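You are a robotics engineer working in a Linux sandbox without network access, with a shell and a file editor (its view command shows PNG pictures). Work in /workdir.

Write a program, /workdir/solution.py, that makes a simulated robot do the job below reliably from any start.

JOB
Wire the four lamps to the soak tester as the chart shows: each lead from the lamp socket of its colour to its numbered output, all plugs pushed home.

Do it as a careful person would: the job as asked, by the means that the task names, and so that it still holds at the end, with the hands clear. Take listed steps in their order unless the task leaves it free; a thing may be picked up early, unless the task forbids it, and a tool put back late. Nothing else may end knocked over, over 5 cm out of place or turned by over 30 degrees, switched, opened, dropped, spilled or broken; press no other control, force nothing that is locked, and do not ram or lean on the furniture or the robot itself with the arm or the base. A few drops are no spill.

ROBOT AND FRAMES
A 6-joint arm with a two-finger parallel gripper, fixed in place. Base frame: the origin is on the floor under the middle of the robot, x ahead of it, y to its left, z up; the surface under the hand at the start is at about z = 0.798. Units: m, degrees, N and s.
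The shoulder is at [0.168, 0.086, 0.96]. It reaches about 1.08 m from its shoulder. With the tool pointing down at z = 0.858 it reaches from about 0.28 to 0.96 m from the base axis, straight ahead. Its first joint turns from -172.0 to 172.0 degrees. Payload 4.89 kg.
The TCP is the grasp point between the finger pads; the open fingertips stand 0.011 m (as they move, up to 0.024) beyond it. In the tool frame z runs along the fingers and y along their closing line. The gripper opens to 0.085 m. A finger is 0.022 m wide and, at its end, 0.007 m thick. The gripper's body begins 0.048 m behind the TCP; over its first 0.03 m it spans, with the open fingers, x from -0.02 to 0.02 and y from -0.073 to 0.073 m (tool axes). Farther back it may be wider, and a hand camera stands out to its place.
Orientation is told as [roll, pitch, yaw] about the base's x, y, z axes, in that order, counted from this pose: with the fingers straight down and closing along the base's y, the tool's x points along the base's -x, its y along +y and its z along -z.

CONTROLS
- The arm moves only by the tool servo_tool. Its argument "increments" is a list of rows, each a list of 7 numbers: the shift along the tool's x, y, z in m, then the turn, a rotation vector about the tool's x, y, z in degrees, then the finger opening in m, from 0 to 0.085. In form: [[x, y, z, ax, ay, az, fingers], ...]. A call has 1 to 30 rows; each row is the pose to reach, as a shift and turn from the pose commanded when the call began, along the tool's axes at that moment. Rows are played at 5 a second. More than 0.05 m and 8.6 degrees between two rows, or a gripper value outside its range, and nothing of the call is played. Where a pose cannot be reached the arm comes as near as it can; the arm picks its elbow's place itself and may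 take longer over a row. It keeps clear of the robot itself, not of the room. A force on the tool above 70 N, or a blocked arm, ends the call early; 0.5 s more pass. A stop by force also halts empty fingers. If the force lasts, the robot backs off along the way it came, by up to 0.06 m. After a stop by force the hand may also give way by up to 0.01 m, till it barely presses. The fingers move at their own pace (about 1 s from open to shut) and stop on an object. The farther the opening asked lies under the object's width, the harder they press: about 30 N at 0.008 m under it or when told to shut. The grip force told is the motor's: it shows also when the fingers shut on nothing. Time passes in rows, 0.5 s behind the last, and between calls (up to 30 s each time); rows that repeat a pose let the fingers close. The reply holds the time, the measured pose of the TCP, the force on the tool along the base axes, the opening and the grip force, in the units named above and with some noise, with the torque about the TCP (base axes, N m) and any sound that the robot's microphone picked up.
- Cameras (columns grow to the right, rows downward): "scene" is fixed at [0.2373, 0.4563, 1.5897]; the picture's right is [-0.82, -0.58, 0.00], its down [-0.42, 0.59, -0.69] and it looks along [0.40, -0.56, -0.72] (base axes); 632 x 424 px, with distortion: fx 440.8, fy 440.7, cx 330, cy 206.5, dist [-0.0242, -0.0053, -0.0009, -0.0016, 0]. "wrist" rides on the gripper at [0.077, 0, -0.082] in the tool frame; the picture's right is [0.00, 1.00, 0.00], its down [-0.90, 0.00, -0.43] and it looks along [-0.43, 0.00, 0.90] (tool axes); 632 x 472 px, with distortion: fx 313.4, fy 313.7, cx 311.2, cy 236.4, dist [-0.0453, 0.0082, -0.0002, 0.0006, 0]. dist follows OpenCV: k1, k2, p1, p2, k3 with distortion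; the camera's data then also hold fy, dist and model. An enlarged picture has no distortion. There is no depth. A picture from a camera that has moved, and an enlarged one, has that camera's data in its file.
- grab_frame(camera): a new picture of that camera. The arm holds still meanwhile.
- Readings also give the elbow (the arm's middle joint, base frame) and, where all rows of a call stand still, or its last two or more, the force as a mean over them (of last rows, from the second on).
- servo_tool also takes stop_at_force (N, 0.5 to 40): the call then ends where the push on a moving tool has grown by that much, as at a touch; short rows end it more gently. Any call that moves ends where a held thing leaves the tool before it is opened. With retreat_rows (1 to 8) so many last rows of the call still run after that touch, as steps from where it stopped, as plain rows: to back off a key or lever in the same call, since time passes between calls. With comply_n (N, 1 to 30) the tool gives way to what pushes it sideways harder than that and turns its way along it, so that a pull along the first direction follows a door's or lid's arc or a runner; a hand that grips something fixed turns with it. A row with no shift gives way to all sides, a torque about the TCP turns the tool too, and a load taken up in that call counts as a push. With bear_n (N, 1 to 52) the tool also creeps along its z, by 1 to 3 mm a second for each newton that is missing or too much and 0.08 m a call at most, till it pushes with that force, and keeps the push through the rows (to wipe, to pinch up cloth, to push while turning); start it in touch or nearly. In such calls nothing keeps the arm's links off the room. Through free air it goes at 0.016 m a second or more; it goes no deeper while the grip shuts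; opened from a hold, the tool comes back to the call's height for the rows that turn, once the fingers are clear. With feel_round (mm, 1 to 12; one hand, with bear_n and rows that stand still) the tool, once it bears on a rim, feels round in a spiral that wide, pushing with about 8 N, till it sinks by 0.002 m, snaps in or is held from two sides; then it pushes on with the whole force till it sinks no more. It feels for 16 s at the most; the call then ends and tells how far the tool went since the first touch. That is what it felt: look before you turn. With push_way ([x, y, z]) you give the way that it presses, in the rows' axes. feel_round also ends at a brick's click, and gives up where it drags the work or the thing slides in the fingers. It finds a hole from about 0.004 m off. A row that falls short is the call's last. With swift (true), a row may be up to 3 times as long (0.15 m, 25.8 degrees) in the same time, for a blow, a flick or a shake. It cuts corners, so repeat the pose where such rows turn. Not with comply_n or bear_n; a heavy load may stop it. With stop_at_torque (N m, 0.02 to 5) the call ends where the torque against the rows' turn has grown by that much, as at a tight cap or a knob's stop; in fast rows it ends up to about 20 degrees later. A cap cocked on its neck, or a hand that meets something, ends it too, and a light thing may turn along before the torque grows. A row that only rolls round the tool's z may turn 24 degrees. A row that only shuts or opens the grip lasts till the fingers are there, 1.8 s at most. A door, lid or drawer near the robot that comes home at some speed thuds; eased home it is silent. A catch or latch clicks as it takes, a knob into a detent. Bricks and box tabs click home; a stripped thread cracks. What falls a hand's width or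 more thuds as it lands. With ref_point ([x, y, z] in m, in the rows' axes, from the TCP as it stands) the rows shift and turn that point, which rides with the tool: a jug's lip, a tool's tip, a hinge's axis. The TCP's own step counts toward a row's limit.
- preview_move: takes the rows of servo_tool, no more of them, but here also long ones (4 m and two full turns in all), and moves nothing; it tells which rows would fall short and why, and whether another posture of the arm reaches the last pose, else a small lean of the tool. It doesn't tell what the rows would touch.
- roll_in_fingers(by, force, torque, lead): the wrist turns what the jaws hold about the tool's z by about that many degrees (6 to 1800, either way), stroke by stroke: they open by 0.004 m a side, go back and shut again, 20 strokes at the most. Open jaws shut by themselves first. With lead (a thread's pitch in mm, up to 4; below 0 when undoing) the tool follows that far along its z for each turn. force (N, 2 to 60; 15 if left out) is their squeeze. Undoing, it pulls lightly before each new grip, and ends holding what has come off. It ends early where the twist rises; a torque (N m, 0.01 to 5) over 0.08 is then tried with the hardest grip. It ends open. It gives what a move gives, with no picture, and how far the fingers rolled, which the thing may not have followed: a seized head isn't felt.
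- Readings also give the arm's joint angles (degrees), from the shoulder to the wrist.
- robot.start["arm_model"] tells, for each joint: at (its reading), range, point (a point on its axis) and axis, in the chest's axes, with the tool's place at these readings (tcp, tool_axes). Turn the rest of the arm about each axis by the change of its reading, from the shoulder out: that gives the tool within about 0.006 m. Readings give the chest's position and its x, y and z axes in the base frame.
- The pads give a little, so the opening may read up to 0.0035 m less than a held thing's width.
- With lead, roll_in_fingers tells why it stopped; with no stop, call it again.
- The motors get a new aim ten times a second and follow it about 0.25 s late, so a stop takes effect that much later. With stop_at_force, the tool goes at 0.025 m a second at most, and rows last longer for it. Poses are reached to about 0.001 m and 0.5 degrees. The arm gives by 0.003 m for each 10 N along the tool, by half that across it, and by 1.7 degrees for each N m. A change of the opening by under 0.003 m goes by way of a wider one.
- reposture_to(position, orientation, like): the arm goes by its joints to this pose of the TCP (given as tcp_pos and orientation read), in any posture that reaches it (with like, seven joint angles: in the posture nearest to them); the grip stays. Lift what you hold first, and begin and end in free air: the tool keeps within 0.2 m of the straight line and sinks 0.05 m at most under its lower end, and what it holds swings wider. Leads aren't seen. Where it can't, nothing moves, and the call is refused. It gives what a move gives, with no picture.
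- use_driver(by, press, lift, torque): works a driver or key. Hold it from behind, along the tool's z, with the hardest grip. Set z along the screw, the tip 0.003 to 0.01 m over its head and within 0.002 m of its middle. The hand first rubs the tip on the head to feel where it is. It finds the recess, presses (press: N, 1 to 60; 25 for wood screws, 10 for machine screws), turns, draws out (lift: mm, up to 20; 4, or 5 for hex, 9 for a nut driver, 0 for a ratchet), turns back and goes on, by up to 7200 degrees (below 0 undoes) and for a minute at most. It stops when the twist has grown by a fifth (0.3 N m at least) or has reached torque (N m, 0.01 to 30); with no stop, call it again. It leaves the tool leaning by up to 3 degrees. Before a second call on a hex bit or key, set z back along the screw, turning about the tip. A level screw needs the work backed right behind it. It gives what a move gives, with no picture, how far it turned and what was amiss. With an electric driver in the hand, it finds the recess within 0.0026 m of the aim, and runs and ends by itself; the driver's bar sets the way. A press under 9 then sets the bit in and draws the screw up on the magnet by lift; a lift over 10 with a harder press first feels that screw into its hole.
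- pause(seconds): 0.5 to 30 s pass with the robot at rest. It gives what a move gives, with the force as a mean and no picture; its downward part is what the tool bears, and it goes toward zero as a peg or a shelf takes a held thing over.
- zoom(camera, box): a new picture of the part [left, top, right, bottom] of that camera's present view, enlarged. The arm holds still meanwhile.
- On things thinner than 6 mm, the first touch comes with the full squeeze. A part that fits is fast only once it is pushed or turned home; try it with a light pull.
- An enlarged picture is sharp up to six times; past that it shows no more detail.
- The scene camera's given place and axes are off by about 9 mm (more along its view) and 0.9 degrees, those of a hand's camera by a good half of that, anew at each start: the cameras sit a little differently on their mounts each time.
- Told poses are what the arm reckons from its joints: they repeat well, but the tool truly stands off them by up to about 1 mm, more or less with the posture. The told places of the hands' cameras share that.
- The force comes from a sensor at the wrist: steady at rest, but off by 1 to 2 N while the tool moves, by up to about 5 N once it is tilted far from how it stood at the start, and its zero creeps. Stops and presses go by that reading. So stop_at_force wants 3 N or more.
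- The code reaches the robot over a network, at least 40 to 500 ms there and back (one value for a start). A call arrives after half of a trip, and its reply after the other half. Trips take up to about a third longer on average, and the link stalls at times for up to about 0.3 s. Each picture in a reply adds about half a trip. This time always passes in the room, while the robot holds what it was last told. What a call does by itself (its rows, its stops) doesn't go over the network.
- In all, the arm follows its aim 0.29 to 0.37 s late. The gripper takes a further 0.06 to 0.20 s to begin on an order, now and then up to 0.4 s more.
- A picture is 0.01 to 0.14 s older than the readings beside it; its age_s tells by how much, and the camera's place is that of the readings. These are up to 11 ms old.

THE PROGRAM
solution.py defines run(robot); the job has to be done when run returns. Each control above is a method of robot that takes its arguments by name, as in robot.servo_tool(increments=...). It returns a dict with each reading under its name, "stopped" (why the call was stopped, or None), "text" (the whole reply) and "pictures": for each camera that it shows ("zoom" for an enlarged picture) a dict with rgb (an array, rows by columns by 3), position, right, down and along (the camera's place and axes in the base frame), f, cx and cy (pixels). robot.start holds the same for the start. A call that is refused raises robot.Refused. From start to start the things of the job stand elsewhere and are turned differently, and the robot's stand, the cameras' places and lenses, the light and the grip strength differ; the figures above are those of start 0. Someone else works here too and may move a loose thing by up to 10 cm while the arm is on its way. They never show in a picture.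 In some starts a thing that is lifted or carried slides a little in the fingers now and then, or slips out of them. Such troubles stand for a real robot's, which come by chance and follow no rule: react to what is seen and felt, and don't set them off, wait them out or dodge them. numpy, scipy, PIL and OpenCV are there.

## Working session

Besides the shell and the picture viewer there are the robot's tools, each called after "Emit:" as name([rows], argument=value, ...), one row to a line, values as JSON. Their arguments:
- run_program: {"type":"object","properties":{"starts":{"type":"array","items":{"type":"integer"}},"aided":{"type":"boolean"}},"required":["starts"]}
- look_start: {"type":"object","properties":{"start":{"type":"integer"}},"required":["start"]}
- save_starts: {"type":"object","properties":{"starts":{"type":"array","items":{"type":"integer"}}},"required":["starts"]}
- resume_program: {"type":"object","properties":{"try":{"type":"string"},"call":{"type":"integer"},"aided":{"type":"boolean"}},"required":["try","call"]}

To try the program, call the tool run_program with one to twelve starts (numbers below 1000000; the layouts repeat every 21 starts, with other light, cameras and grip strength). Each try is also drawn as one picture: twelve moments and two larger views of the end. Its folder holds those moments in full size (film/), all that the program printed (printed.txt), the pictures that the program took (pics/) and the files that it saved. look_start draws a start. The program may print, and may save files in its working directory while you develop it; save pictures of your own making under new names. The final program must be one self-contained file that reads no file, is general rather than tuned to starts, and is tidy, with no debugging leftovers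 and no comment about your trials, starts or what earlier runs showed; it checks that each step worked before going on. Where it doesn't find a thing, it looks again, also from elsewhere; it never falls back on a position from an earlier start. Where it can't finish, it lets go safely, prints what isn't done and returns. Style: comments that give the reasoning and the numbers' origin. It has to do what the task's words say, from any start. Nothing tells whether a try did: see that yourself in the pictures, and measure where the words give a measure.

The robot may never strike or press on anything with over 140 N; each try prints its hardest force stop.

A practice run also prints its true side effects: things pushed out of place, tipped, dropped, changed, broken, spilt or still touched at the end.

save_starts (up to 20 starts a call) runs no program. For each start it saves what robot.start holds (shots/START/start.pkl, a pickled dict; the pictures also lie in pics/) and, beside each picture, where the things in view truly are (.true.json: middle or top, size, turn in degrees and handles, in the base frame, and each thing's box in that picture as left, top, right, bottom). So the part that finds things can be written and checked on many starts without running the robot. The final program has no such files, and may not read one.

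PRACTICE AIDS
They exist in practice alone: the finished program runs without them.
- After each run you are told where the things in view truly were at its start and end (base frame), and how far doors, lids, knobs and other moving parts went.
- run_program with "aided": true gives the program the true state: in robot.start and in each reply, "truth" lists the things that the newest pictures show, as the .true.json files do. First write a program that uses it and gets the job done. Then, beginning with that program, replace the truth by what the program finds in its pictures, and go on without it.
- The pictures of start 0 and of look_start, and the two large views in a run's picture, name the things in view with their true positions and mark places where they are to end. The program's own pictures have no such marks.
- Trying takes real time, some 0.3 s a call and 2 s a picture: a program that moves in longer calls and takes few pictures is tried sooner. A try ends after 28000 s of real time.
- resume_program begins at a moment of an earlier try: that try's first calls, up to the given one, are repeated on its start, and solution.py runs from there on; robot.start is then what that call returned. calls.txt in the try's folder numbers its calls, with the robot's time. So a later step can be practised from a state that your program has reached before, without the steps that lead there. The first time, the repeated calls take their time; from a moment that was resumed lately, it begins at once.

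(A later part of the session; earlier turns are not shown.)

```bash
cd /workdir && cat src/d_plug.py
```

```text
# ---------------------------------------------------------------- plugs in pictures

class Plug:
    """A plug's centre and the direction of its pin; `support` is the share of
    its outline that a picture confirmed."""

    def __init__(self, centre, pin, support=0.0):
        self.centre, self.pin, self.support = np.array(centre, float), unit(pin), support

    def along(self, distance):
        return self.centre + self.pin * distance

    @property
    def tip(self):
        return self.along(PLUG_HALF + PIN)

    def seen_from(self, p, r):
        """The plug in the axes of a frame."""
        return Plug(r.T @ (self.centre - p), r.T @ self.pin, self.support)

    def placed(self, p, r):
        return Plug(p + r @ self.centre, r @ self.pin, self.support)


def outline(plug, eye):
    """Points on the outline of the plug's coloured part as seen from the eye, a
    direction along the outline and one out of it at each, and the part they are on."""
    sight = eye - plug.centre
    axial = sight @ plug.pin
    near = unit(sight - axial * plug.pin)
    side = np.cross(plug.pin, near)
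    graze = np.arccos(min(0.9, PLUG_R / (sight @ near)))
    points, tangents, outward, parts = [], [], [], []
    for part, sign in enumerate((-1, 1)):
        out = near * np.cos(graze) + sign * side * np.sin(graze)
        for s in np.linspace(-0.85, 0.85, 16) * PLUG_HALF:
            points.append(plug.along(s) + PLUG_R * out)
            tangents.append(plug.pin), outward.append(out), parts.append(part)
    # At an end that faces the eye the far rim is the outline, less what the pin or
    # sleeve hides; at the other end it is the near rim.
    for part, sign, hidden in ((2, 1, 0.0036), (3, -1, 0.0054)):
        facing = sign * axial > PLUG_HALF
        for lateral in np.linspace(-0.88, 0.88, 14):
            if not facing or abs(lateral) * PLUG_R > hidden:
                depth = np.sqrt(1 - lateral ** 2) * (-1 if facing else 1)
                points.append(plug.along(sign * PLUG_HALF) + PLUG_R * (near * depth + side * lateral))
                tangents.append(side * depth - near * lateral)
                outward.append(sign * plug.pin + 0.3 * (near * depth + side * lateral))
                parts.append(part)
    return np.array(points), np.array(tangents), np.array(outward), np.array(parts)


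def fit_plug(views, colour, plug, reach=0.003, slack=(0.006, 12.0)):
    """Move a guess of the plug until its outline lies on the colour's edges in the
    pictures.  `reach` is how far edges are sought; `slack` (m, degrees) is the doubt
    in the guess, which holds what the pictures cannot tell."""
    first = plug
    sideways = unit(np.cross(plug.pin, np.eye(3)[np.abs(plug.pin).argmin()]))
    tilts = np.array([sideways, np.cross(plug.pin, sideways)])
    x, support = np.zeros(5), 0.0
    for span in np.geomspace(reach, 0.0007, 6):
        plug = Plug(first.centre + x[:3], first.pin + x[3:] @ tilts)
        design, errors, found, scatter = [], [], [], []
        for view in views:
            points, tangents, outward, parts = outline(plug, view.p)
            pixels, scale = view.project(points), view.scale(plug.centre)
            normals = unit(view.project(points + 1e-4 * tangents) - pixels)[:, ::-1] * [1, -1]
            normals *= np.sign(((view.project(points + 1e-4 * outward) - pixels) * normals).sum(1))[:, None]
            offsets = np.linspace(-1, 1, 31) * max(span * scale, 3.0)
            profiles = view.read(colour, pixels[:, None] + normals[:, None] * offsets[:, None])
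            edge, fall = falling_edge(np.nan_to_num(profiles), offsets)
            good = (fall > 0.1) & np.isfinite(profiles).all(1) & (profiles[:, :16].max(1) > PURE[colour])
            lever = (points - plug.centre) @ plug.pin
            moves = [np.tile(axis, (len(points), 1)) for axis in np.eye(3)] + [np.outer(lever, t) for t in tilts]
            rates = np.array([((view.project(points + 1e-4 * m) - pixels) * normals).sum(1) / 1e-4 for m in moves]).T
            noise = 0.5 + 6e-5 * scale  # pixels: the grain, and the plug's rounded edges
            design.append(rates[good] / noise), errors.append(edge[good] / noise)
            scatter.append(np.full(good.sum(), max(1.0, 0.3 * span * scale / noise)))
            close = good & (np.abs(edge) < 2 * noise)
            found.append([close[parts == part].mean() for part in range(4)])
        design, errors, scatter = np.vstack(design), np.concatenate(errors), np.concatenate(scatter)
        prior = np.diag(1 / np.array([slack[0]] * 3 + [np.radians(slack[1])] * 2))
        step = np.zeros(5)
        for _ in range(4):
            weight = 1 / np.sqrt(1 + ((errors - design @ step) / scatter) ** 2) / scatter
            step = np.linalg.lstsq(np.vstack([design * weight[:, None], prior]),
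                                   np.r_[errors * weight, -prior @ x], rcond=None)[0]
        x = x + step
        support = float(np.mean(found))
    return Plug(first.centre + x[:3], first.pin + x[3:] @ tilts, support)


def fit_held(view, colour, plug):
    """The gripped plug, which may have slid or turned between the pads; None if it is not
    to be seen.  The pads shade its sides, so its two ends are used: their places tell the
    slide, their distance apart the depth, and the curves of their rims the tilt."""
    near = unit(np.cross(plug.pin, np.cross(view.p - plug.centre, plug.pin)))
    side = np.cross(plug.pin, near)
    steps = np.linspace(-0.032, 0.032, 321)
    line = plug.centre + PLUG_R * near + steps[:, None] * plug.pin
    purity = np.median([view.sample(colour, line + t * side, 0.0) for t in (-0.002, 0, 0.002)], axis=0)
    # In the hand's shadow the colour is less pure than in the open.
    runs, _ = label(purity > np.clip(0.5 * np.percentile(purity, 80), 0.08, 0.8 * PURE[colour]))
    body = steps[runs == 1 + np.bincount(runs, minlength=2)[1:].argmax()]
    if not 0.017 < len(body) * 2e-4 < 0.033:
        return None
    plug = Plug(plug.along(body.mean()), plug.pin)
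    offsets = np.linspace(-0.002, 0.002, 61)
    flanks = [falling_edge(np.mean([view.sample(colour, plug.along(s) + sign * side * (PLUG_R + offsets[:, None]), 0.0)
                                    for s in (-0.0118, 0.011, 0.0118)], axis=0), offsets)[0] for sign in (1, -1)]
    plug = Plug(plug.centre + side * (flanks[0] - flanks[1]) / 2, plug.pin)
    lateral = np.linspace(-0.85, 0.85, 11)[:, None]

    def rims(x):
        centre, pin = plug.along(x[0]) + x[1] * near, turn(side * x[2]) @ plug.pin
        arc = np.cross(side, pin) * np.sqrt(1 - lateral ** 2)
        # The colour seems to reach 0.2 mm past each end.  The eye sees the far rim of a face
        # that is turned to it; at the back, the foot of the sleeve (radius 4.75 mm) hides that.
        front, back = (centre + sign * (PLUG_HALF + 0.0002) * pin for sign in (1, -1))
        facing = (view.p - back) @ pin < 0
        return view.project(np.vstack([
            front + PLUG_R * (side * lateral - arc * np.sign((view.p - front) @ pin)),
            back + 0.00475 * side * lateral + (0.00475 * arc if facing else np.cross(side, pin) * np.sqrt(
                PLUG_R ** 2 - (0.00475 * lateral) ** 2))]))

    x, scale = np.zeros(3), view.scale(plug.centre)
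    ahead = unit(view.project(plug.tip) - view.project(plug.centre)) * np.repeat([1, -1], 11)[:, None]
    for span in (0.004, 0.0015):
        offsets = np.linspace(-span, span, 61) * scale
        edge, fall = falling_edge(view.read(colour, rims(x)[:, None] + ahead[:, None] * offsets[:, None], 0.0), offsets)
        seen = rims(x) + ahead * edge[:, None]
        x = least_squares(lambda x: np.r_[((rims(x) - seen) * ahead).sum(1) * (fall > 0.05) / (1.2e-4 * scale),
                                          x[1] / 0.003, x[2] / 8], x, loss="soft_l1", x_scale=[1e-3, 1e-3, 3]).x
    return Plug(plug.along(x[0]) + x[1] * near, turn(side * x[2]) @ plug.pin)


def likeness(view, colour, centres, pins):
    """How much the picture looks like a plug at each centre and pin direction:
    colour on the body and none beside it, a dark sleeve, then the cord.  1 is best."""
    side = unit(np.cross(pins, view.p - centres) + 1e-9)

    def spots(places):
        s, t = np.array(places).T[:, None, :, None] * 1e-3
        return centres[:, None] + pins[:, None] * s + side[:, None] * t

    def coloured(places):
        return np.clip(view.sample(colour, spots(places), 0.0) / PURE[colour] * 2 - 1.5, 0, 1)

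    body = [(s, t) for s in (-10, -5, 0, 5, 10) for t in (-5.5, 0, 5.5)]
    beside = [(s, t) for s in (-9, 0, 9) for t in (-10, 10)] + [(19, -5), (19, 5), (20, 0)]
    sleeve = [(-19, 0), (-21, 0)]
    dark = view.sample("grey", spots(sleeve), 255.0).mean(1) / (view.sample("grey", spots(body), 0.0).mean(1) + 1)
    cord = coloured([(-28, t) for t in (-3, -1.5, 0, 1.5, 3)]).max(1)
    return (0.6 * coloured(body).mean(1) - 0.5 * coloured(beside).mean(1) - 0.15 * coloured(sleeve).mean(1)
            + 0.3 * np.clip((0.8 - dark) / 0.3, 0, 1) + 0.1 * cord)


PIN_TRIES = np.array([[np.cos(a) * np.cos(dip), np.sin(a) * np.cos(dip), -np.sin(dip)]
                      for dip, count in ((0, 36), (0.5, 24), (1.0, 16), (1.4, 6), (-0.5, 16))
                      for a in np.arange(count) * 2 * np.pi / count])


def thick_spots(view, colour):
    """The middles of coloured patches thicker than a cord, and their half-widths."""
    depth = cv2.distanceTransform(view.mask(colour), cv2.DIST_L2, cv2.DIST_MASK_PRECISE)
    peaks = (depth >= cv2.dilate(depth, np.ones((7, 7))) - 0.5) & (depth >= 3.0)
    count, labels, _, centres = cv2.connectedComponentsWithStats(peaks.astype(np.uint8))
    return [(centres[i], float(depth[labels == i].max())) for i in range(1, count)]


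def plug_at(view, colour, guesses):
    """The plug that best explains the picture near one of the guessed centres, or None."""
    centres = np.repeat(guesses, len(PIN_TRIES), axis=0)
    pins = np.tile(PIN_TRIES, (len(guesses), 1))
    pin = pins[(likeness(view, colour, centres, pins) - 0.06 * np.abs(pins[:, 2])).argmax()]
    centres = np.array([c + pin * s for c in guesses for s in np.linspace(-0.006, 0.006, 7)])
    centres, pins = np.repeat(centres, len(PIN_TRIES), axis=0), np.tile(PIN_TRIES, (len(centres), 1))
    scores = likeness(view, colour, centres, pins) - 0.06 * np.abs(pins[:, 2])
    if scores.max() < 0.5:
        return None
    plug = fit_plug([view], colour, Plug(centres[scores.argmax()], pins[scores.argmax()]))
    alike = likeness(view, colour, plug.centre[None], plug.pin[None])[0]
    return plug if plug.support > 0.5 and alike > 0.62 else None


def in_line(view, ray, plugs, within=0.012):
    return any(np.linalg.norm(np.cross(plug.centre - view.p, ray)) < within for plug in plugs)


def find_plugs(view, colour, fixture, known=()):
    """The plugs of a colour that lie on or near the table and the fixture, but for the known ones."""
    plugs = []
    for pixel, half_width in sorted(thick_spots(view, colour), key=lambda spot: -spot[1]):
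        ray = view.rays(pixel)[0]
        rest = fixture.resting_place(view.p, ray, PLUG_R)
        ratio = half_width / (PLUG_R * view.scale(rest))
        if not 0.68 < ratio < 1.6 or in_line(view, ray, [*plugs, *known]):
            continue
        # One that looks too large for that place is nearer, held up by its cord.
        guesses = [rest] + [view.p + (rest - view.p) / ratio] * int(ratio > 1.08)
        plug = plug_at(view, colour, np.array(guesses))
        if plug is not None:
            plugs.append(plug)
    return plugs


def settle(plug, view, fixture):
    """One picture tells a plug's height poorly.  If it is about to be lying flat on the
    surface under it, slide it along the line of sight until it does."""
    ray = unit(plug.centre - view.p)
    centre = fixture.resting_place(view.p, ray, PLUG_R)
    surface = fixture.height(centre)
    centre = view.p + ray * (surface + PLUG_R - view.p[2]) / ray[2]
    pin = unit(plug.pin - ray * plug.pin[2] / ray[2])
    distance = np.linalg.norm(centre - view.p)
    doubt = 1.2 / (2 * PLUG_R * view.scale(centre))  # a little over a pixel of the plug's width
    flat = np.all(fixture.height([centre + 0.006 * pin, centre - 0.008 * pin]) == surface)
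    if flat and np.linalg.norm(centre - plug.centre) < 0.0015 + doubt * distance and abs(plug.pin[2]) < 0.14 + 4 * doubt:
        return Plug(centre, pin, plug.support)
    return plug


def stands_home(view, colour, mouth):
    """Whether a plug is seen to be home in the socket.  Then its colour ends 26 mm over the
    socket and the black sleeve begins; a plug that has not snapped in stands 4 mm higher."""
    near = level(view.p - mouth)
    side = np.cross(UP, near)

    def spots(radius, heights):
        return np.array([mouth + radius * (near * np.cos(a) + side * np.sin(a)) + z * UP
                         for z in heights for a in (-0.5, 0.0, 0.5)])

    body, sleeve = spots(PLUG_R, (0.020, 0.022, 0.024)), spots(0.00475, (0.028, 0.0295))
    dark = view.sample("grey", sleeve, 255.0) < 0.75 * np.median(view.sample("grey", body, 0.0))
    return (np.mean(view.sample(colour, body, 0.0) > 0.8 * PURE[colour]) > 0.7
            and np.mean(dark & (view.sample(colour, sleeve, 1.0) < 0.8 * PURE[colour])) > 0.6)


# ---------------------------------------------------------------- cords in pictures

def cord_points(view, fixture, plugs):
    """Points of all that is coloured but these plugs, taken to be cords lying flat."""
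    mask = np.max([view.mask(colour, 0.8) for colour in COLOURS], axis=0)
    for plug in plugs:
        hull = cv2.convexHull(view.project(outline(plug, view.p)[0]).round().astype(np.int32))
        cv2.fillPoly(mask, [hull], 0)
        cv2.polylines(mask, [hull], True, 0, int(4 + 0.003 * view.scale(plug.centre)))
    step = max(1, int(0.001 * view.scale(view.p + 0.2 * view.r[:, 2])))
    pixels = np.argwhere(mask[::step, ::step])[:, ::-1] * step
    if not len(pixels):
        return np.zeros((0, 3))
    rays = view.rays(pixels)
    rays = rays[rays[:, 2] < -0.3]
    points = np.zeros_like(rays)
    for surface in fixture.pose[2] + np.array([TABLE_Z, RIM_Z, STRIP_Z]):  # the highest hit counts
        hits = view.p + rays * (surface + CORD_R - view.p[2]) / rays[:, 2:]
        lands = fixture.height(hits) > surface - 0.004
        points[lands] = hits[lands]
    return points


def low_cords(view, other, colour, fixture):
    """Points along the cords of a colour that lie on the bench or up to 25 mm over it.  Each
    is the lowest place on a ray of the one picture that has the colour in the other too."""
    scale = view.scale(fixture.resting_place(view.p, view.r[:, 2], CORD_R))
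    depth = cv2.distanceTransform(view.mask(colour, 0.8), cv2.DIST_L2, cv2.DIST_MASK_PRECISE)
    thin = cv2.dilate(depth, np.ones((int(0.008 * scale) | 1,) * 2)) < 1.8 * CORD_R * scale  # no plug or ring
    middle = (depth > 0) & (depth >= cv2.dilate(depth, np.ones((3, 3))) - 0.3) & thin
    if not middle.any():
        return np.zeros((0, 3))
    rays = view.rays(np.argwhere(middle)[::2, ::-1])
    heights = fixture.pose[2] + np.arange(TABLE_Z + CORD_R, 0.04, 0.001)
    points = view.p + rays[:, None] * ((heights - view.p[2]) / np.minimum(rays[:, 2:], -0.2))[..., None]
    distance = np.array([fixture.distance(ray) for ray in points])
    covered = np.maximum.accumulate(distance[:, ::-1] < 0.001, axis=1)[:, ::-1]
    agree = (other.sample(colour, points, 0.0) > 0.8 * PURE[colour]) & ~covered & (distance < 0.025)
    return points[np.arange(len(points)), agree.argmax(1)][agree.any(1)]
```

```bash
cd /workdir && cat src/c_view.py src/e_chart.py; cat tmp/t5.py; ls runs; nproc; python3 -m pyflakes --version
```

```text
# ---------------------------------------------------------------- pictures

def colour_cast(picture):
    """A camera's tint, from the greys that make up most of the room."""
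    pixels = cv2.GaussianBlur(np.asarray(picture["rgb"], np.float32), (0, 0), 1.5).reshape(-1, 3)
    grey = pixels.mean(1)
    plain = (grey > 70) & (pixels.max(1) < 245) & (np.ptp(pixels, axis=1) < 0.25 * grey)
    return np.median(pixels[plain] / grey[plain, None], axis=0) if plain.any() else np.ones(3)


class View:
    """A picture with its camera, in the base frame."""

    def __init__(self, picture, cast=np.ones(3), mount_error=np.zeros(6)):
        self.rgb = (np.asarray(picture["rgb"]) / cast).astype(np.float32)
        self.told_p = np.array(picture["position"], float)
        self.told_r = Rotation.from_matrix(
            np.c_[picture["right"], picture["down"], picture["along"]]).as_matrix()
        self.f = np.array([picture["f"], picture.get("fy") or picture["f"]], float)
        self.centre = np.array([picture["cx"], picture["cy"]], float)
        self.dist = np.array(picture.get("dist", np.zeros(5)), float)
        self.size = np.array(self.rgb.shape[1::-1])
        self.maps = {}
        self.correct(mount_error)

    def correct(self, mount_error):
        """Apply the camera's shift (m) and turn (degrees) on its mount."""
        self.p = self.told_p + self.told_r @ mount_error[:3]
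        self.r = self.told_r @ turn(mount_error[3:])

    def project(self, points):
        local = (np.asarray(points) - self.p) @ self.r
        # Points behind or far beside the camera are kept outside the picture.
        x, y = np.moveaxis(np.clip(local[..., :2] / np.maximum(local[..., 2:], 1e-6), -1.8, 1.8), -1, 0)
        k1, k2, p1, p2, k3 = self.dist
        r2 = x * x + y * y
        gain = 1 + r2 * (k1 + r2 * (k2 + r2 * k3))
        return self.centre + self.f * np.stack([x * gain + 2 * p1 * x * y + p2 * (r2 + 2 * x * x),
                                                y * gain + p1 * (r2 + 2 * y * y) + 2 * p2 * x * y], -1)

    def rays(self, pixels):
        flat = (np.asarray(pixels, float).reshape(-1, 1, 2) - self.centre) / self.f
        flat = cv2.undistortPoints(flat, np.eye(3), self.dist).reshape(-1, 2)
        return unit(np.c_[flat, np.ones(len(flat))]) @ self.r.T

    def scale(self, point):
        """Pixels per metre at a point."""
        return self.f[0] / max((point - self.p) @ self.r[:, 2], 1e-3)

    def shows(self, points, border=3):
        pixels = self.project(points)
        return np.all((pixels > border) & (pixels < self.size - border), axis=-1)

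    def map(self, name):
        """'grey' is the brightness.  'orange' and 'blue' tell how pure that colour
        is, whatever the light: about 0.4 on the leads, under 0.1 on the bench."""
        if name not in self.maps:
            red, green, blue = np.moveaxis(cv2.GaussianBlur(self.rgb, (0, 0), 0.6), -1, 0)
            light = np.minimum(red + green + blue + 25, 450)  # capped, for whitish highlights
            if name == "grey":
                self.maps[name] = (red + green + blue) / 3
            elif name == "orange":  # the second term rules out the clamps' red
                self.maps[name] = np.minimum(red - blue, 5 * (green - blue)) / light
            else:
                self.maps[name] = (blue - red) / light
        return self.maps[name]

    def mask(self, colour, strictness=1.0):
        return (self.map(colour) > strictness * PURE[colour]).astype(np.uint8)

    def read(self, name, pixels, outside=np.nan):
        return map_coordinates(self.map(name), [pixels[..., 1], pixels[..., 0]], order=1, cval=outside)

    def sample(self, name, points, outside=np.nan):
        return self.read(name, self.project(points), outside)


PURE = {"orange": 0.24, "blue": 0.21}  # about half-way between a lead and its background
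COLOURS = ("orange", "blue")  # of the lamp sockets, alternating from lamp A on


class Camera:
    """The hand camera."""

    def __init__(self, robot, arm):
        self.robot, self.arm = robot, arm
        picture = robot.start["pictures"]["wrist"]
        self.cast, self.mount_error = colour_cast(picture), np.zeros(6)
        self.lens = View(picture)  # moved into tool axes, it tells where things will appear
        self.lens.told_p, self.lens.told_r = arm.r.T @ (self.lens.p - arm.p), arm.r.T @ self.lens.r
        self.lens.correct(self.mount_error)

    def look(self):
        return View(self.robot.grab_frame(camera="wrist")["pictures"]["wrist"], self.cast, self.mount_error)

    def zoom(self, point, radius):
        """An enlarged picture that shows at least this far round a point."""
        self.lens.correct(self.mount_error)
        local, size = self.arm.r.T @ (point - self.arm.p), self.lens.size
        share = np.clip(2 * radius * self.lens.scale(local) / size[1], 1 / 6, 1)  # sharp up to six times
        corner = np.clip(self.lens.project(local) - share * size / 2, 0, (1 - share) * size)
        reply = self.robot.zoom(camera="wrist", box=[int(v) for v in (*corner, *(corner + share * size))])
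        return View(reply["pictures"]["zoom"], self.cast, self.mount_error)

    def pose_for(self, target, heading, slant, distance):
        """The tool pose that looks at a target along a heading, `slant` degrees off the
        vertical.  It appears 15 degrees above the picture's middle, clear of the fingers."""
        side = np.cross(UP, heading)
        rot = turn(side * (10.5 - slant)) @ np.c_[heading, side, UP] @ TOOL_DOWN
        eye = target + distance * turn(-side * slant) @ UP
        return eye - rot @ self.lens.p, rot


def falling_edge(profiles, offsets):
    """Where each profile falls most steeply, and by how much it falls there."""
    slope = -gaussian_filter1d(profiles, 2.0, axis=-1, order=1, mode="nearest")
    index = np.arange(slope.shape[-1])
    near = np.abs(index - slope.argmax(-1)[..., None]) <= 6
    weight = np.clip(slope - 0.5 * slope.max(-1, keepdims=True), 0, None) * near
    return (weight * offsets).sum(-1) / (weight.sum(-1) + 1e-12), (slope * near).sum(-1)


# ---------------------------------------------------------------- the fixture

class Fixture:
    """The lamp board's place: its origin and its turn about the vertical."""

    def __init__(self, pose):
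        self.pose = np.array(pose, float)  # x, y, z, degrees
        self.r = turn(UP * self.pose[3])
        self.x, self.y = self.r[:, 0], self.r[:, 1]
        self.sockets = self.at(SOCKETS)

    def at(self, local):
        return self.pose[:3] + np.asarray(local, float) @ self.r.T

    def local(self, points):
        return (np.asarray(points) - self.pose[:3]) @ self.r

    def heading(self, degrees):
        return self.r @ turn(UP * degrees)[:, 0]

    def height(self, points):
        """Height of the table or fixture under the points."""
        x, y, _ = np.moveaxis(self.local(points)[..., None, :], -1, 0)
        over = (x > SOLIDS[:, 0]) & (x < SOLIDS[:, 1]) & (y > SOLIDS[:, 2]) & (y < SOLIDS[:, 3])
        return self.pose[2] + np.where(over, SOLIDS[:, 4], TABLE_Z).max(-1)

    def distance(self, points):
        """Distance of the points from table and fixture, below 0 inside."""
        x, y, z = np.moveaxis(self.local(points)[..., None, :], -1, 0)
        out = np.stack([np.maximum(SOLIDS[:, 0] - x, x - SOLIDS[:, 1]),
                        np.maximum(SOLIDS[:, 2] - y, y - SOLIDS[:, 3]), z - SOLIDS[:, 4]])
        return (np.linalg.norm(np.maximum(out, 0), axis=0) + np.minimum(out.max(0), 0)).min(-1)

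    def resting_place(self, origin, ray, radius):
        """Where on a ray a round thing of this radius would lie."""
        far = (self.pose[2] + TABLE_Z + radius - origin[2]) / min(ray[2], -0.2)
        points = origin + np.linspace(0.3, 1, 150)[:, None] * far * ray
        down = points[:, 2] - radius <= self.height(points)
        return points[down.argmax() if down.any() else -1]


CIRCLE = np.array([[np.cos(a), np.sin(a), 0] for a in np.arange(48) * np.pi / 24])


def ring_profile(view, index, points):
    """A reading that is high on socket ring `index` and about 0.4 lower round it."""
    if index < 8:
        return view.sample(COLOURS[index % 2], points)
    return -0.4 * np.log(view.sample("grey", points) + 10)


def find_ring(view, index, guess, search):
    """The centre of a socket's ring near the guess and in the plane of the guess,
    or None.  A third of the ring may be hidden."""
    radius = RING_R[index]
    grid = np.linspace(-search, search, 2 * int(search / 0.0015) + 3)
    tries = guess + np.array([[x, y, 0] for x in grid for y in grid])
    step = (ring_profile(view, index, tries[:, None] + CIRCLE[::2] * (radius - 0.002))
            - ring_profile(view, index, tries[:, None] + CIRCLE[::2] * (radius + 0.002)))
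    centre = tries[np.clip(np.nan_to_num(step), -0.2, 0.2).mean(1).argmax()]
    offsets = np.linspace(-0.0025, 0.0025, 31)
    for _ in range(2):
        profiles = ring_profile(view, index, centre + CIRCLE[:, None] * (radius + offsets)[:, None])
        edge, fall = falling_edge(np.nan_to_num(profiles), offsets)
        good = (fall > 0.08) & np.isfinite(profiles).all(1)
        design = np.c_[CIRCLE[:, :2], np.ones(len(CIRCLE))]
        for limit in (0.0015, 0.0008, 0.0005):
            if good.sum() < 30:
                return None
            fit = np.linalg.lstsq(design[good], edge[good], rcond=None)[0]
            good &= np.abs(edge - design @ fit) < limit
        centre = centre + [fit[0], fit[1], 0]
    return centre if good.sum() >= 30 and abs(fit[2]) < 0.0012 else None


def ring_spots(view, colour, height):
    """Where patches the size of a lamp socket's ring lie, taken to be at this height."""
    spots = [np.full(3, np.inf)]
    for strictness in (1.0, 0.7, 0.45):  # glare and blur make some rings pale
        _, _, stats, centres = cv2.connectedComponentsWithStats(view.mask(colour, strictness))
        for (_, _, width, tall, pixels), ray in zip(stats[1:], view.rays(centres)[1:]):
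            place = view.p + ray * (height - view.p[2]) / min(ray[2], -0.1)
            area = pixels / view.scale(place) ** 2 * (ray @ view.r[:, 2]) / max(-ray[2], 0.1)
            # A ring's face measures 5.3 square centimetres.
            if (2.5e-4 < area < 12e-4 and pixels > 0.35 * width * tall
                    and np.linalg.norm(spots - place, axis=1).min() > 0.012):
                spots.append(place)
    return np.array(spots[1:]).reshape(-1, 3)


def find_fixture(view, height):
    """Look for the row of eight coloured rings in a picture.  Gives the fixture
    and how many rings agree.  `height` needs to be right to about 5 cm only."""
    spots = [ring_spots(view, colour, height) for colour in COLOURS]
    best = (0, 0.0, None)
    for orange in spots[0]:
        for blue in spots[1]:
            gap = np.linalg.norm(orange - blue)
            if not 0.8 * PITCH < gap < 1.2 * PITCH:
                continue
            for first, second in [(i, i + s) for i in (0, 2, 4, 6) for s in (1, -1) if i + s >= 0]:
                columns, places = [first, second], [orange, blue]
                for column in sorted(set(range(8)) - {first, second}, key=lambda c: abs(c - first)):
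                    slope, start = np.polyfit(columns, places, 1)
                    miss = np.linalg.norm(spots[column % 2] - start - slope * column, axis=1)
                    if miss.min() < 0.011:
                        columns.append(column)
                        places.append(spots[column % 2][miss.argmin()])
                if len(columns) < max(4, best[0]):
                    continue
                # The pitch as it appears tells the true height of the row.
                slope, start = np.polyfit(columns, places, 1)
                origin = view.p + (start + 3.5 * slope - view.p) * PITCH / np.linalg.norm(slope)
                fixture = Fixture([*origin, np.degrees(np.arctan2(slope[0], -slope[1]))])
                # The pale tester, not the dark board, must lie 8 cm behind the row.
                between = np.array([[x, y + 0.03, 0.0048] for x in (0.075, 0.085) for y in COLUMN_Y[1:]])
                pale = np.mean(view.sample("grey", fixture.at(between), 0.0)
                               - view.sample("grey", fixture.at(between * [0.45, 1, 0]), 0.0))
                if (len(columns), pale) > best[:2] and pale > 15:
                    best = (len(columns), pale, fixture)
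    return best[2], best[0]


def calibrate(views, fixture, mount_error):
    """Fit the fixture's place and the hand camera's mounting error to the socket
    rings in pictures from several sides.  Also gives the misfit in pixels."""
    fit = None
    for search in (0.012, 0.003):
        seen = []
        for view in views:
            view.correct(mount_error)
            rings = [(i, find_ring(view, i, fixture.sockets[i], search)) for i in range(16)]
            rings = [(i, view.project(ring)) for i, ring in rings if ring is not None]
            if len(rings) >= 4:
                seen.append((view, [i for i, _ in rings], np.array([pixel for _, pixel in rings])))
        if len(seen) < min(3, len(views)):
            raise Trouble("too few socket rings in view")

        def misfit(x):
            sockets = Fixture(x[:4]).sockets
            parts = [0.2 * x[4:] / [0.005, 0.005, 0.005, 0.6, 0.6, 0.6]]  # the stated mounting errors
            for view, which, pixels in seen:
                view.correct(x[4:])
                parts.append((view.project(sockets[which]) - pixels).ravel())
            return np.concatenate(parts)

        fit = least_squares(misfit, np.r_[fixture.pose, mount_error], loss="soft_l1", f_scale=0.4,
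                            x_scale=[1e-3] * 3 + [0.2] + [1e-3] * 3 + [0.2] * 3)
        fixture, mount_error = Fixture(fit.x[:4]), fit.x[4:]
    for view in views:
        view.correct(mount_error)
    return fixture, mount_error, float(np.median(np.abs(fit.fun[6:])))


# ---------------------------------------------------------------- the chart

class Chart:
    """The wiring chart: an A3 card that stands on the table and leans back.  Its
    axes run to the right and up the card from the middle of its lower edge."""

    WIDTH, TALL, SLOPE = 0.42, 0.297, 56.0
    # Middles of its coloured fields, triangulated: lamp A orange, lamp A blue, lamp B ...
    FIELDS = np.array([[u, 0.188 - 0.0413 * row, 0] for row in range(4) for u in (-0.027, 0.130)])

    def __init__(self, fixture, pose):
        self.origin = fixture.at([pose[0], pose[1], TABLE_Z])
        back = fixture.heading(pose[2])
        right = np.cross(back, UP)
        up = turn(right * self.SLOPE) @ back
        self.r = np.c_[right, up, np.cross(right, up)]

    def at(self, local):
        return self.origin + local @ self.r.T

    def distance(self, points):
        """Distance from the card and the room behind it."""
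        u, v, front = np.moveaxis((points - self.origin) @ self.r, -1, 0)
        return np.linalg.norm(np.maximum([np.abs(u) - self.WIDTH / 2, v - self.TALL, front], 0), axis=0)


def find_chart(view, fixture):
    """The chart, and the rays to the middles of its eight fields."""
    pixels = np.zeros((8, 2))
    for first, colour in enumerate(COLOURS):
        shapes, _ = cv2.findContours(view.mask(colour, 0.7), cv2.RETR_EXTERNAL, cv2.CHAIN_APPROX_SIMPLE)
        fields = [cv2.moments(cv2.convexHull(shape)) for shape in shapes
                  if cv2.contourArea(shape) > max(150, 0.8 * cv2.contourArea(cv2.convexHull(shape)))]
        fields = sorted(fields, key=lambda m: -m["m00"])[:4]
        if len(fields) < 4:
            raise Trouble("the chart's fields are not all in view")
        middles = np.array([[m["m10"] / m["m00"], m["m01"] / m["m00"]] for m in fields])
        pixels[first::2] = middles[np.argsort(-view.rays(middles)[:, 2])]
    fit = least_squares(lambda pose: (view.project(Chart(fixture, pose).at(Chart.FIELDS)) - pixels).ravel(),
                        [0.17, 0.0, 0.0], x_scale=[0.01, 0.01, 3.0])
    chart = Chart(fixture, fit.x)
    if np.abs(fit.fun).max() > 0.012 * view.scale(chart.origin):  # under a third of a row
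        raise Trouble("the coloured fields in view do not form the chart")
    return chart, view.rays(pixels)


def figure(view, centre, right, up, half_width, half_height):
    """A flat patch of the world as seen from straight ahead, two pixels to the millimetre."""
    u, v = np.meshgrid(np.arange(-half_width, half_width, 5e-4), np.arange(half_height, -half_height, -5e-4))
    patch = view.sample("grey", centre + u[..., None] * right + v[..., None] * up, 0.0)
    return cv2.GaussianBlur(patch.astype(np.float32), (0, 0), 1.2)


def read_chart(chart_view, plate_view, fixture):
    """The chart, and for each lamp socket the tester's socket that it names.  The chart's
    white figures are matched with the black ones on the plate behind the outputs."""
    chart, rays = find_chart(chart_view, fixture)
    right, up, normal = chart.r.T
    middles = chart_view.p + rays * ((chart.origin - chart_view.p) @ normal / (rays @ normal))[:, None]
    numbers = [figure(plate_view, fixture.at([0.108, y, 0.026]), -fixture.y, UP, 0.022, 0.023) for y in COLUMN_Y]
    match = np.zeros((8, 8))
    for size in (0.8, 0.87, 0.94, 1.01):  # the chart's figures are about a tenth smaller
        for lamp, middle in enumerate(middles):
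            written = -figure(chart_view, middle, right * size, up * size, 0.015, 0.0165)
            match[lamp] = np.maximum(match[lamp], [cv2.matchTemplate(number, written, cv2.TM_CCOEFF_NORMED).max()
                                                   for number in numbers])
    _, outputs = linear_sum_assignment(-match)
    if match[range(8), outputs].min() < 0.7 or (match.argmax(1) != outputs).sum() > 1:
        raise Trouble("the chart's figures are not clear")
    return chart, [8 + int(output) for output in outputs]
exec(open('dev/lib.py').read())
F=L('tmp/F.pkl')
class Rb: pass
def setup(i):
    rb=Rb(); rb.start=L(f'shots/{i}/start.pkl'); a=Arm(rb)
    v=SV(i,'wrist'); f,n=find_fixture(v,.798)
    pose=F[i].copy()
    if f is not None and np.linalg.norm(f.pose[:2]-pose[:2])<.05: pose=f.pose.copy()
    pose[2]=0.7954; pose[3]=45*round(pose[3]/45); fx=Fixture(pose)
    b=Bench(a,fx,Chart(fx,[0.15,0,0]))
    pl={}
    for cam in ('scene','wrist'):
        for t in json.load(open(f'shots/{i}/pics/000_{cam}.true.json'))['things']:
            if 'lead' in t['name']: lead=np.array(t['centre'])
            else:
                c=np.array(t['centre']); c[2]=0.7468; p=np.array([np.sin(np.radians(t['yaw'])),-np.cos(np.radians(t['yaw'])),0]); p*=np.sign(p@(c-lead))
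                pl[tuple(c)]=(t['name'][0],Plug(c,p))
    return a,fx,b,sorted(pl.values(),key=lambda x:fx.local(x[1].centre)[1])
if __name__=='__main__':
  for i in range(20):
    a,fx,b,pl=setup(i); t=time.time()
    print('start',i,len(pl),'J1',fx.local(a.model.points[0]))
    for col in 'bo':
        for near in (1,0):
            out=[]
            for c,p in pl:
                if c!=col or (p.pin@fx.x<0)!=near: continue
                g=next(b.grips(p,12,[o for _,o in pl if o is not p]),None); l=fx.local(p.centre)
                out.append(f'({l[0]:+.2f},{l[1]:+.2f}) '+('--- ' if g is None else f'{g.cost:.1f} '))
            print('  ',col,'near' if near else 'far ',*out)
    g=Grip(Plug([0,0,0],[1,0,0]),UP)
    print('   axes',[None if (r:=b.plugging_axes(g.held,s)) is None else round(np.degrees(np.arctan2(r[:,2]@fx.y,r[:,2]@fx.x))) for s in range(16)],round(time.time()-t,1))
002_start1
003_start0
004_start0
005_start0
006_start0
007_start0
008_start0
009_start0
009_start3
010_start0
010_start1
010_start4
010_start6
011_start0
011_start4
012_start0
012_start4
013_start0
013_start1
013_start4
013_start6
014_start0
014_start1
014_start3
014_start4
014_start6
014_start7
015_start0
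015_start1
015_start12
015_start13
015_start2
015_start3
015_start4
015_start5
015_start6
015_start7
015_start8
015_start9
016_start0
016_start1
016_start4
016_start6
017_start0
017_start1
017_start12
017_start14
017_start18
017_start2
017_start4
017_start5
017_start6
017_start7
017_start8
017_start9
018_start13
2
python3.13: No module named pyflakes
```

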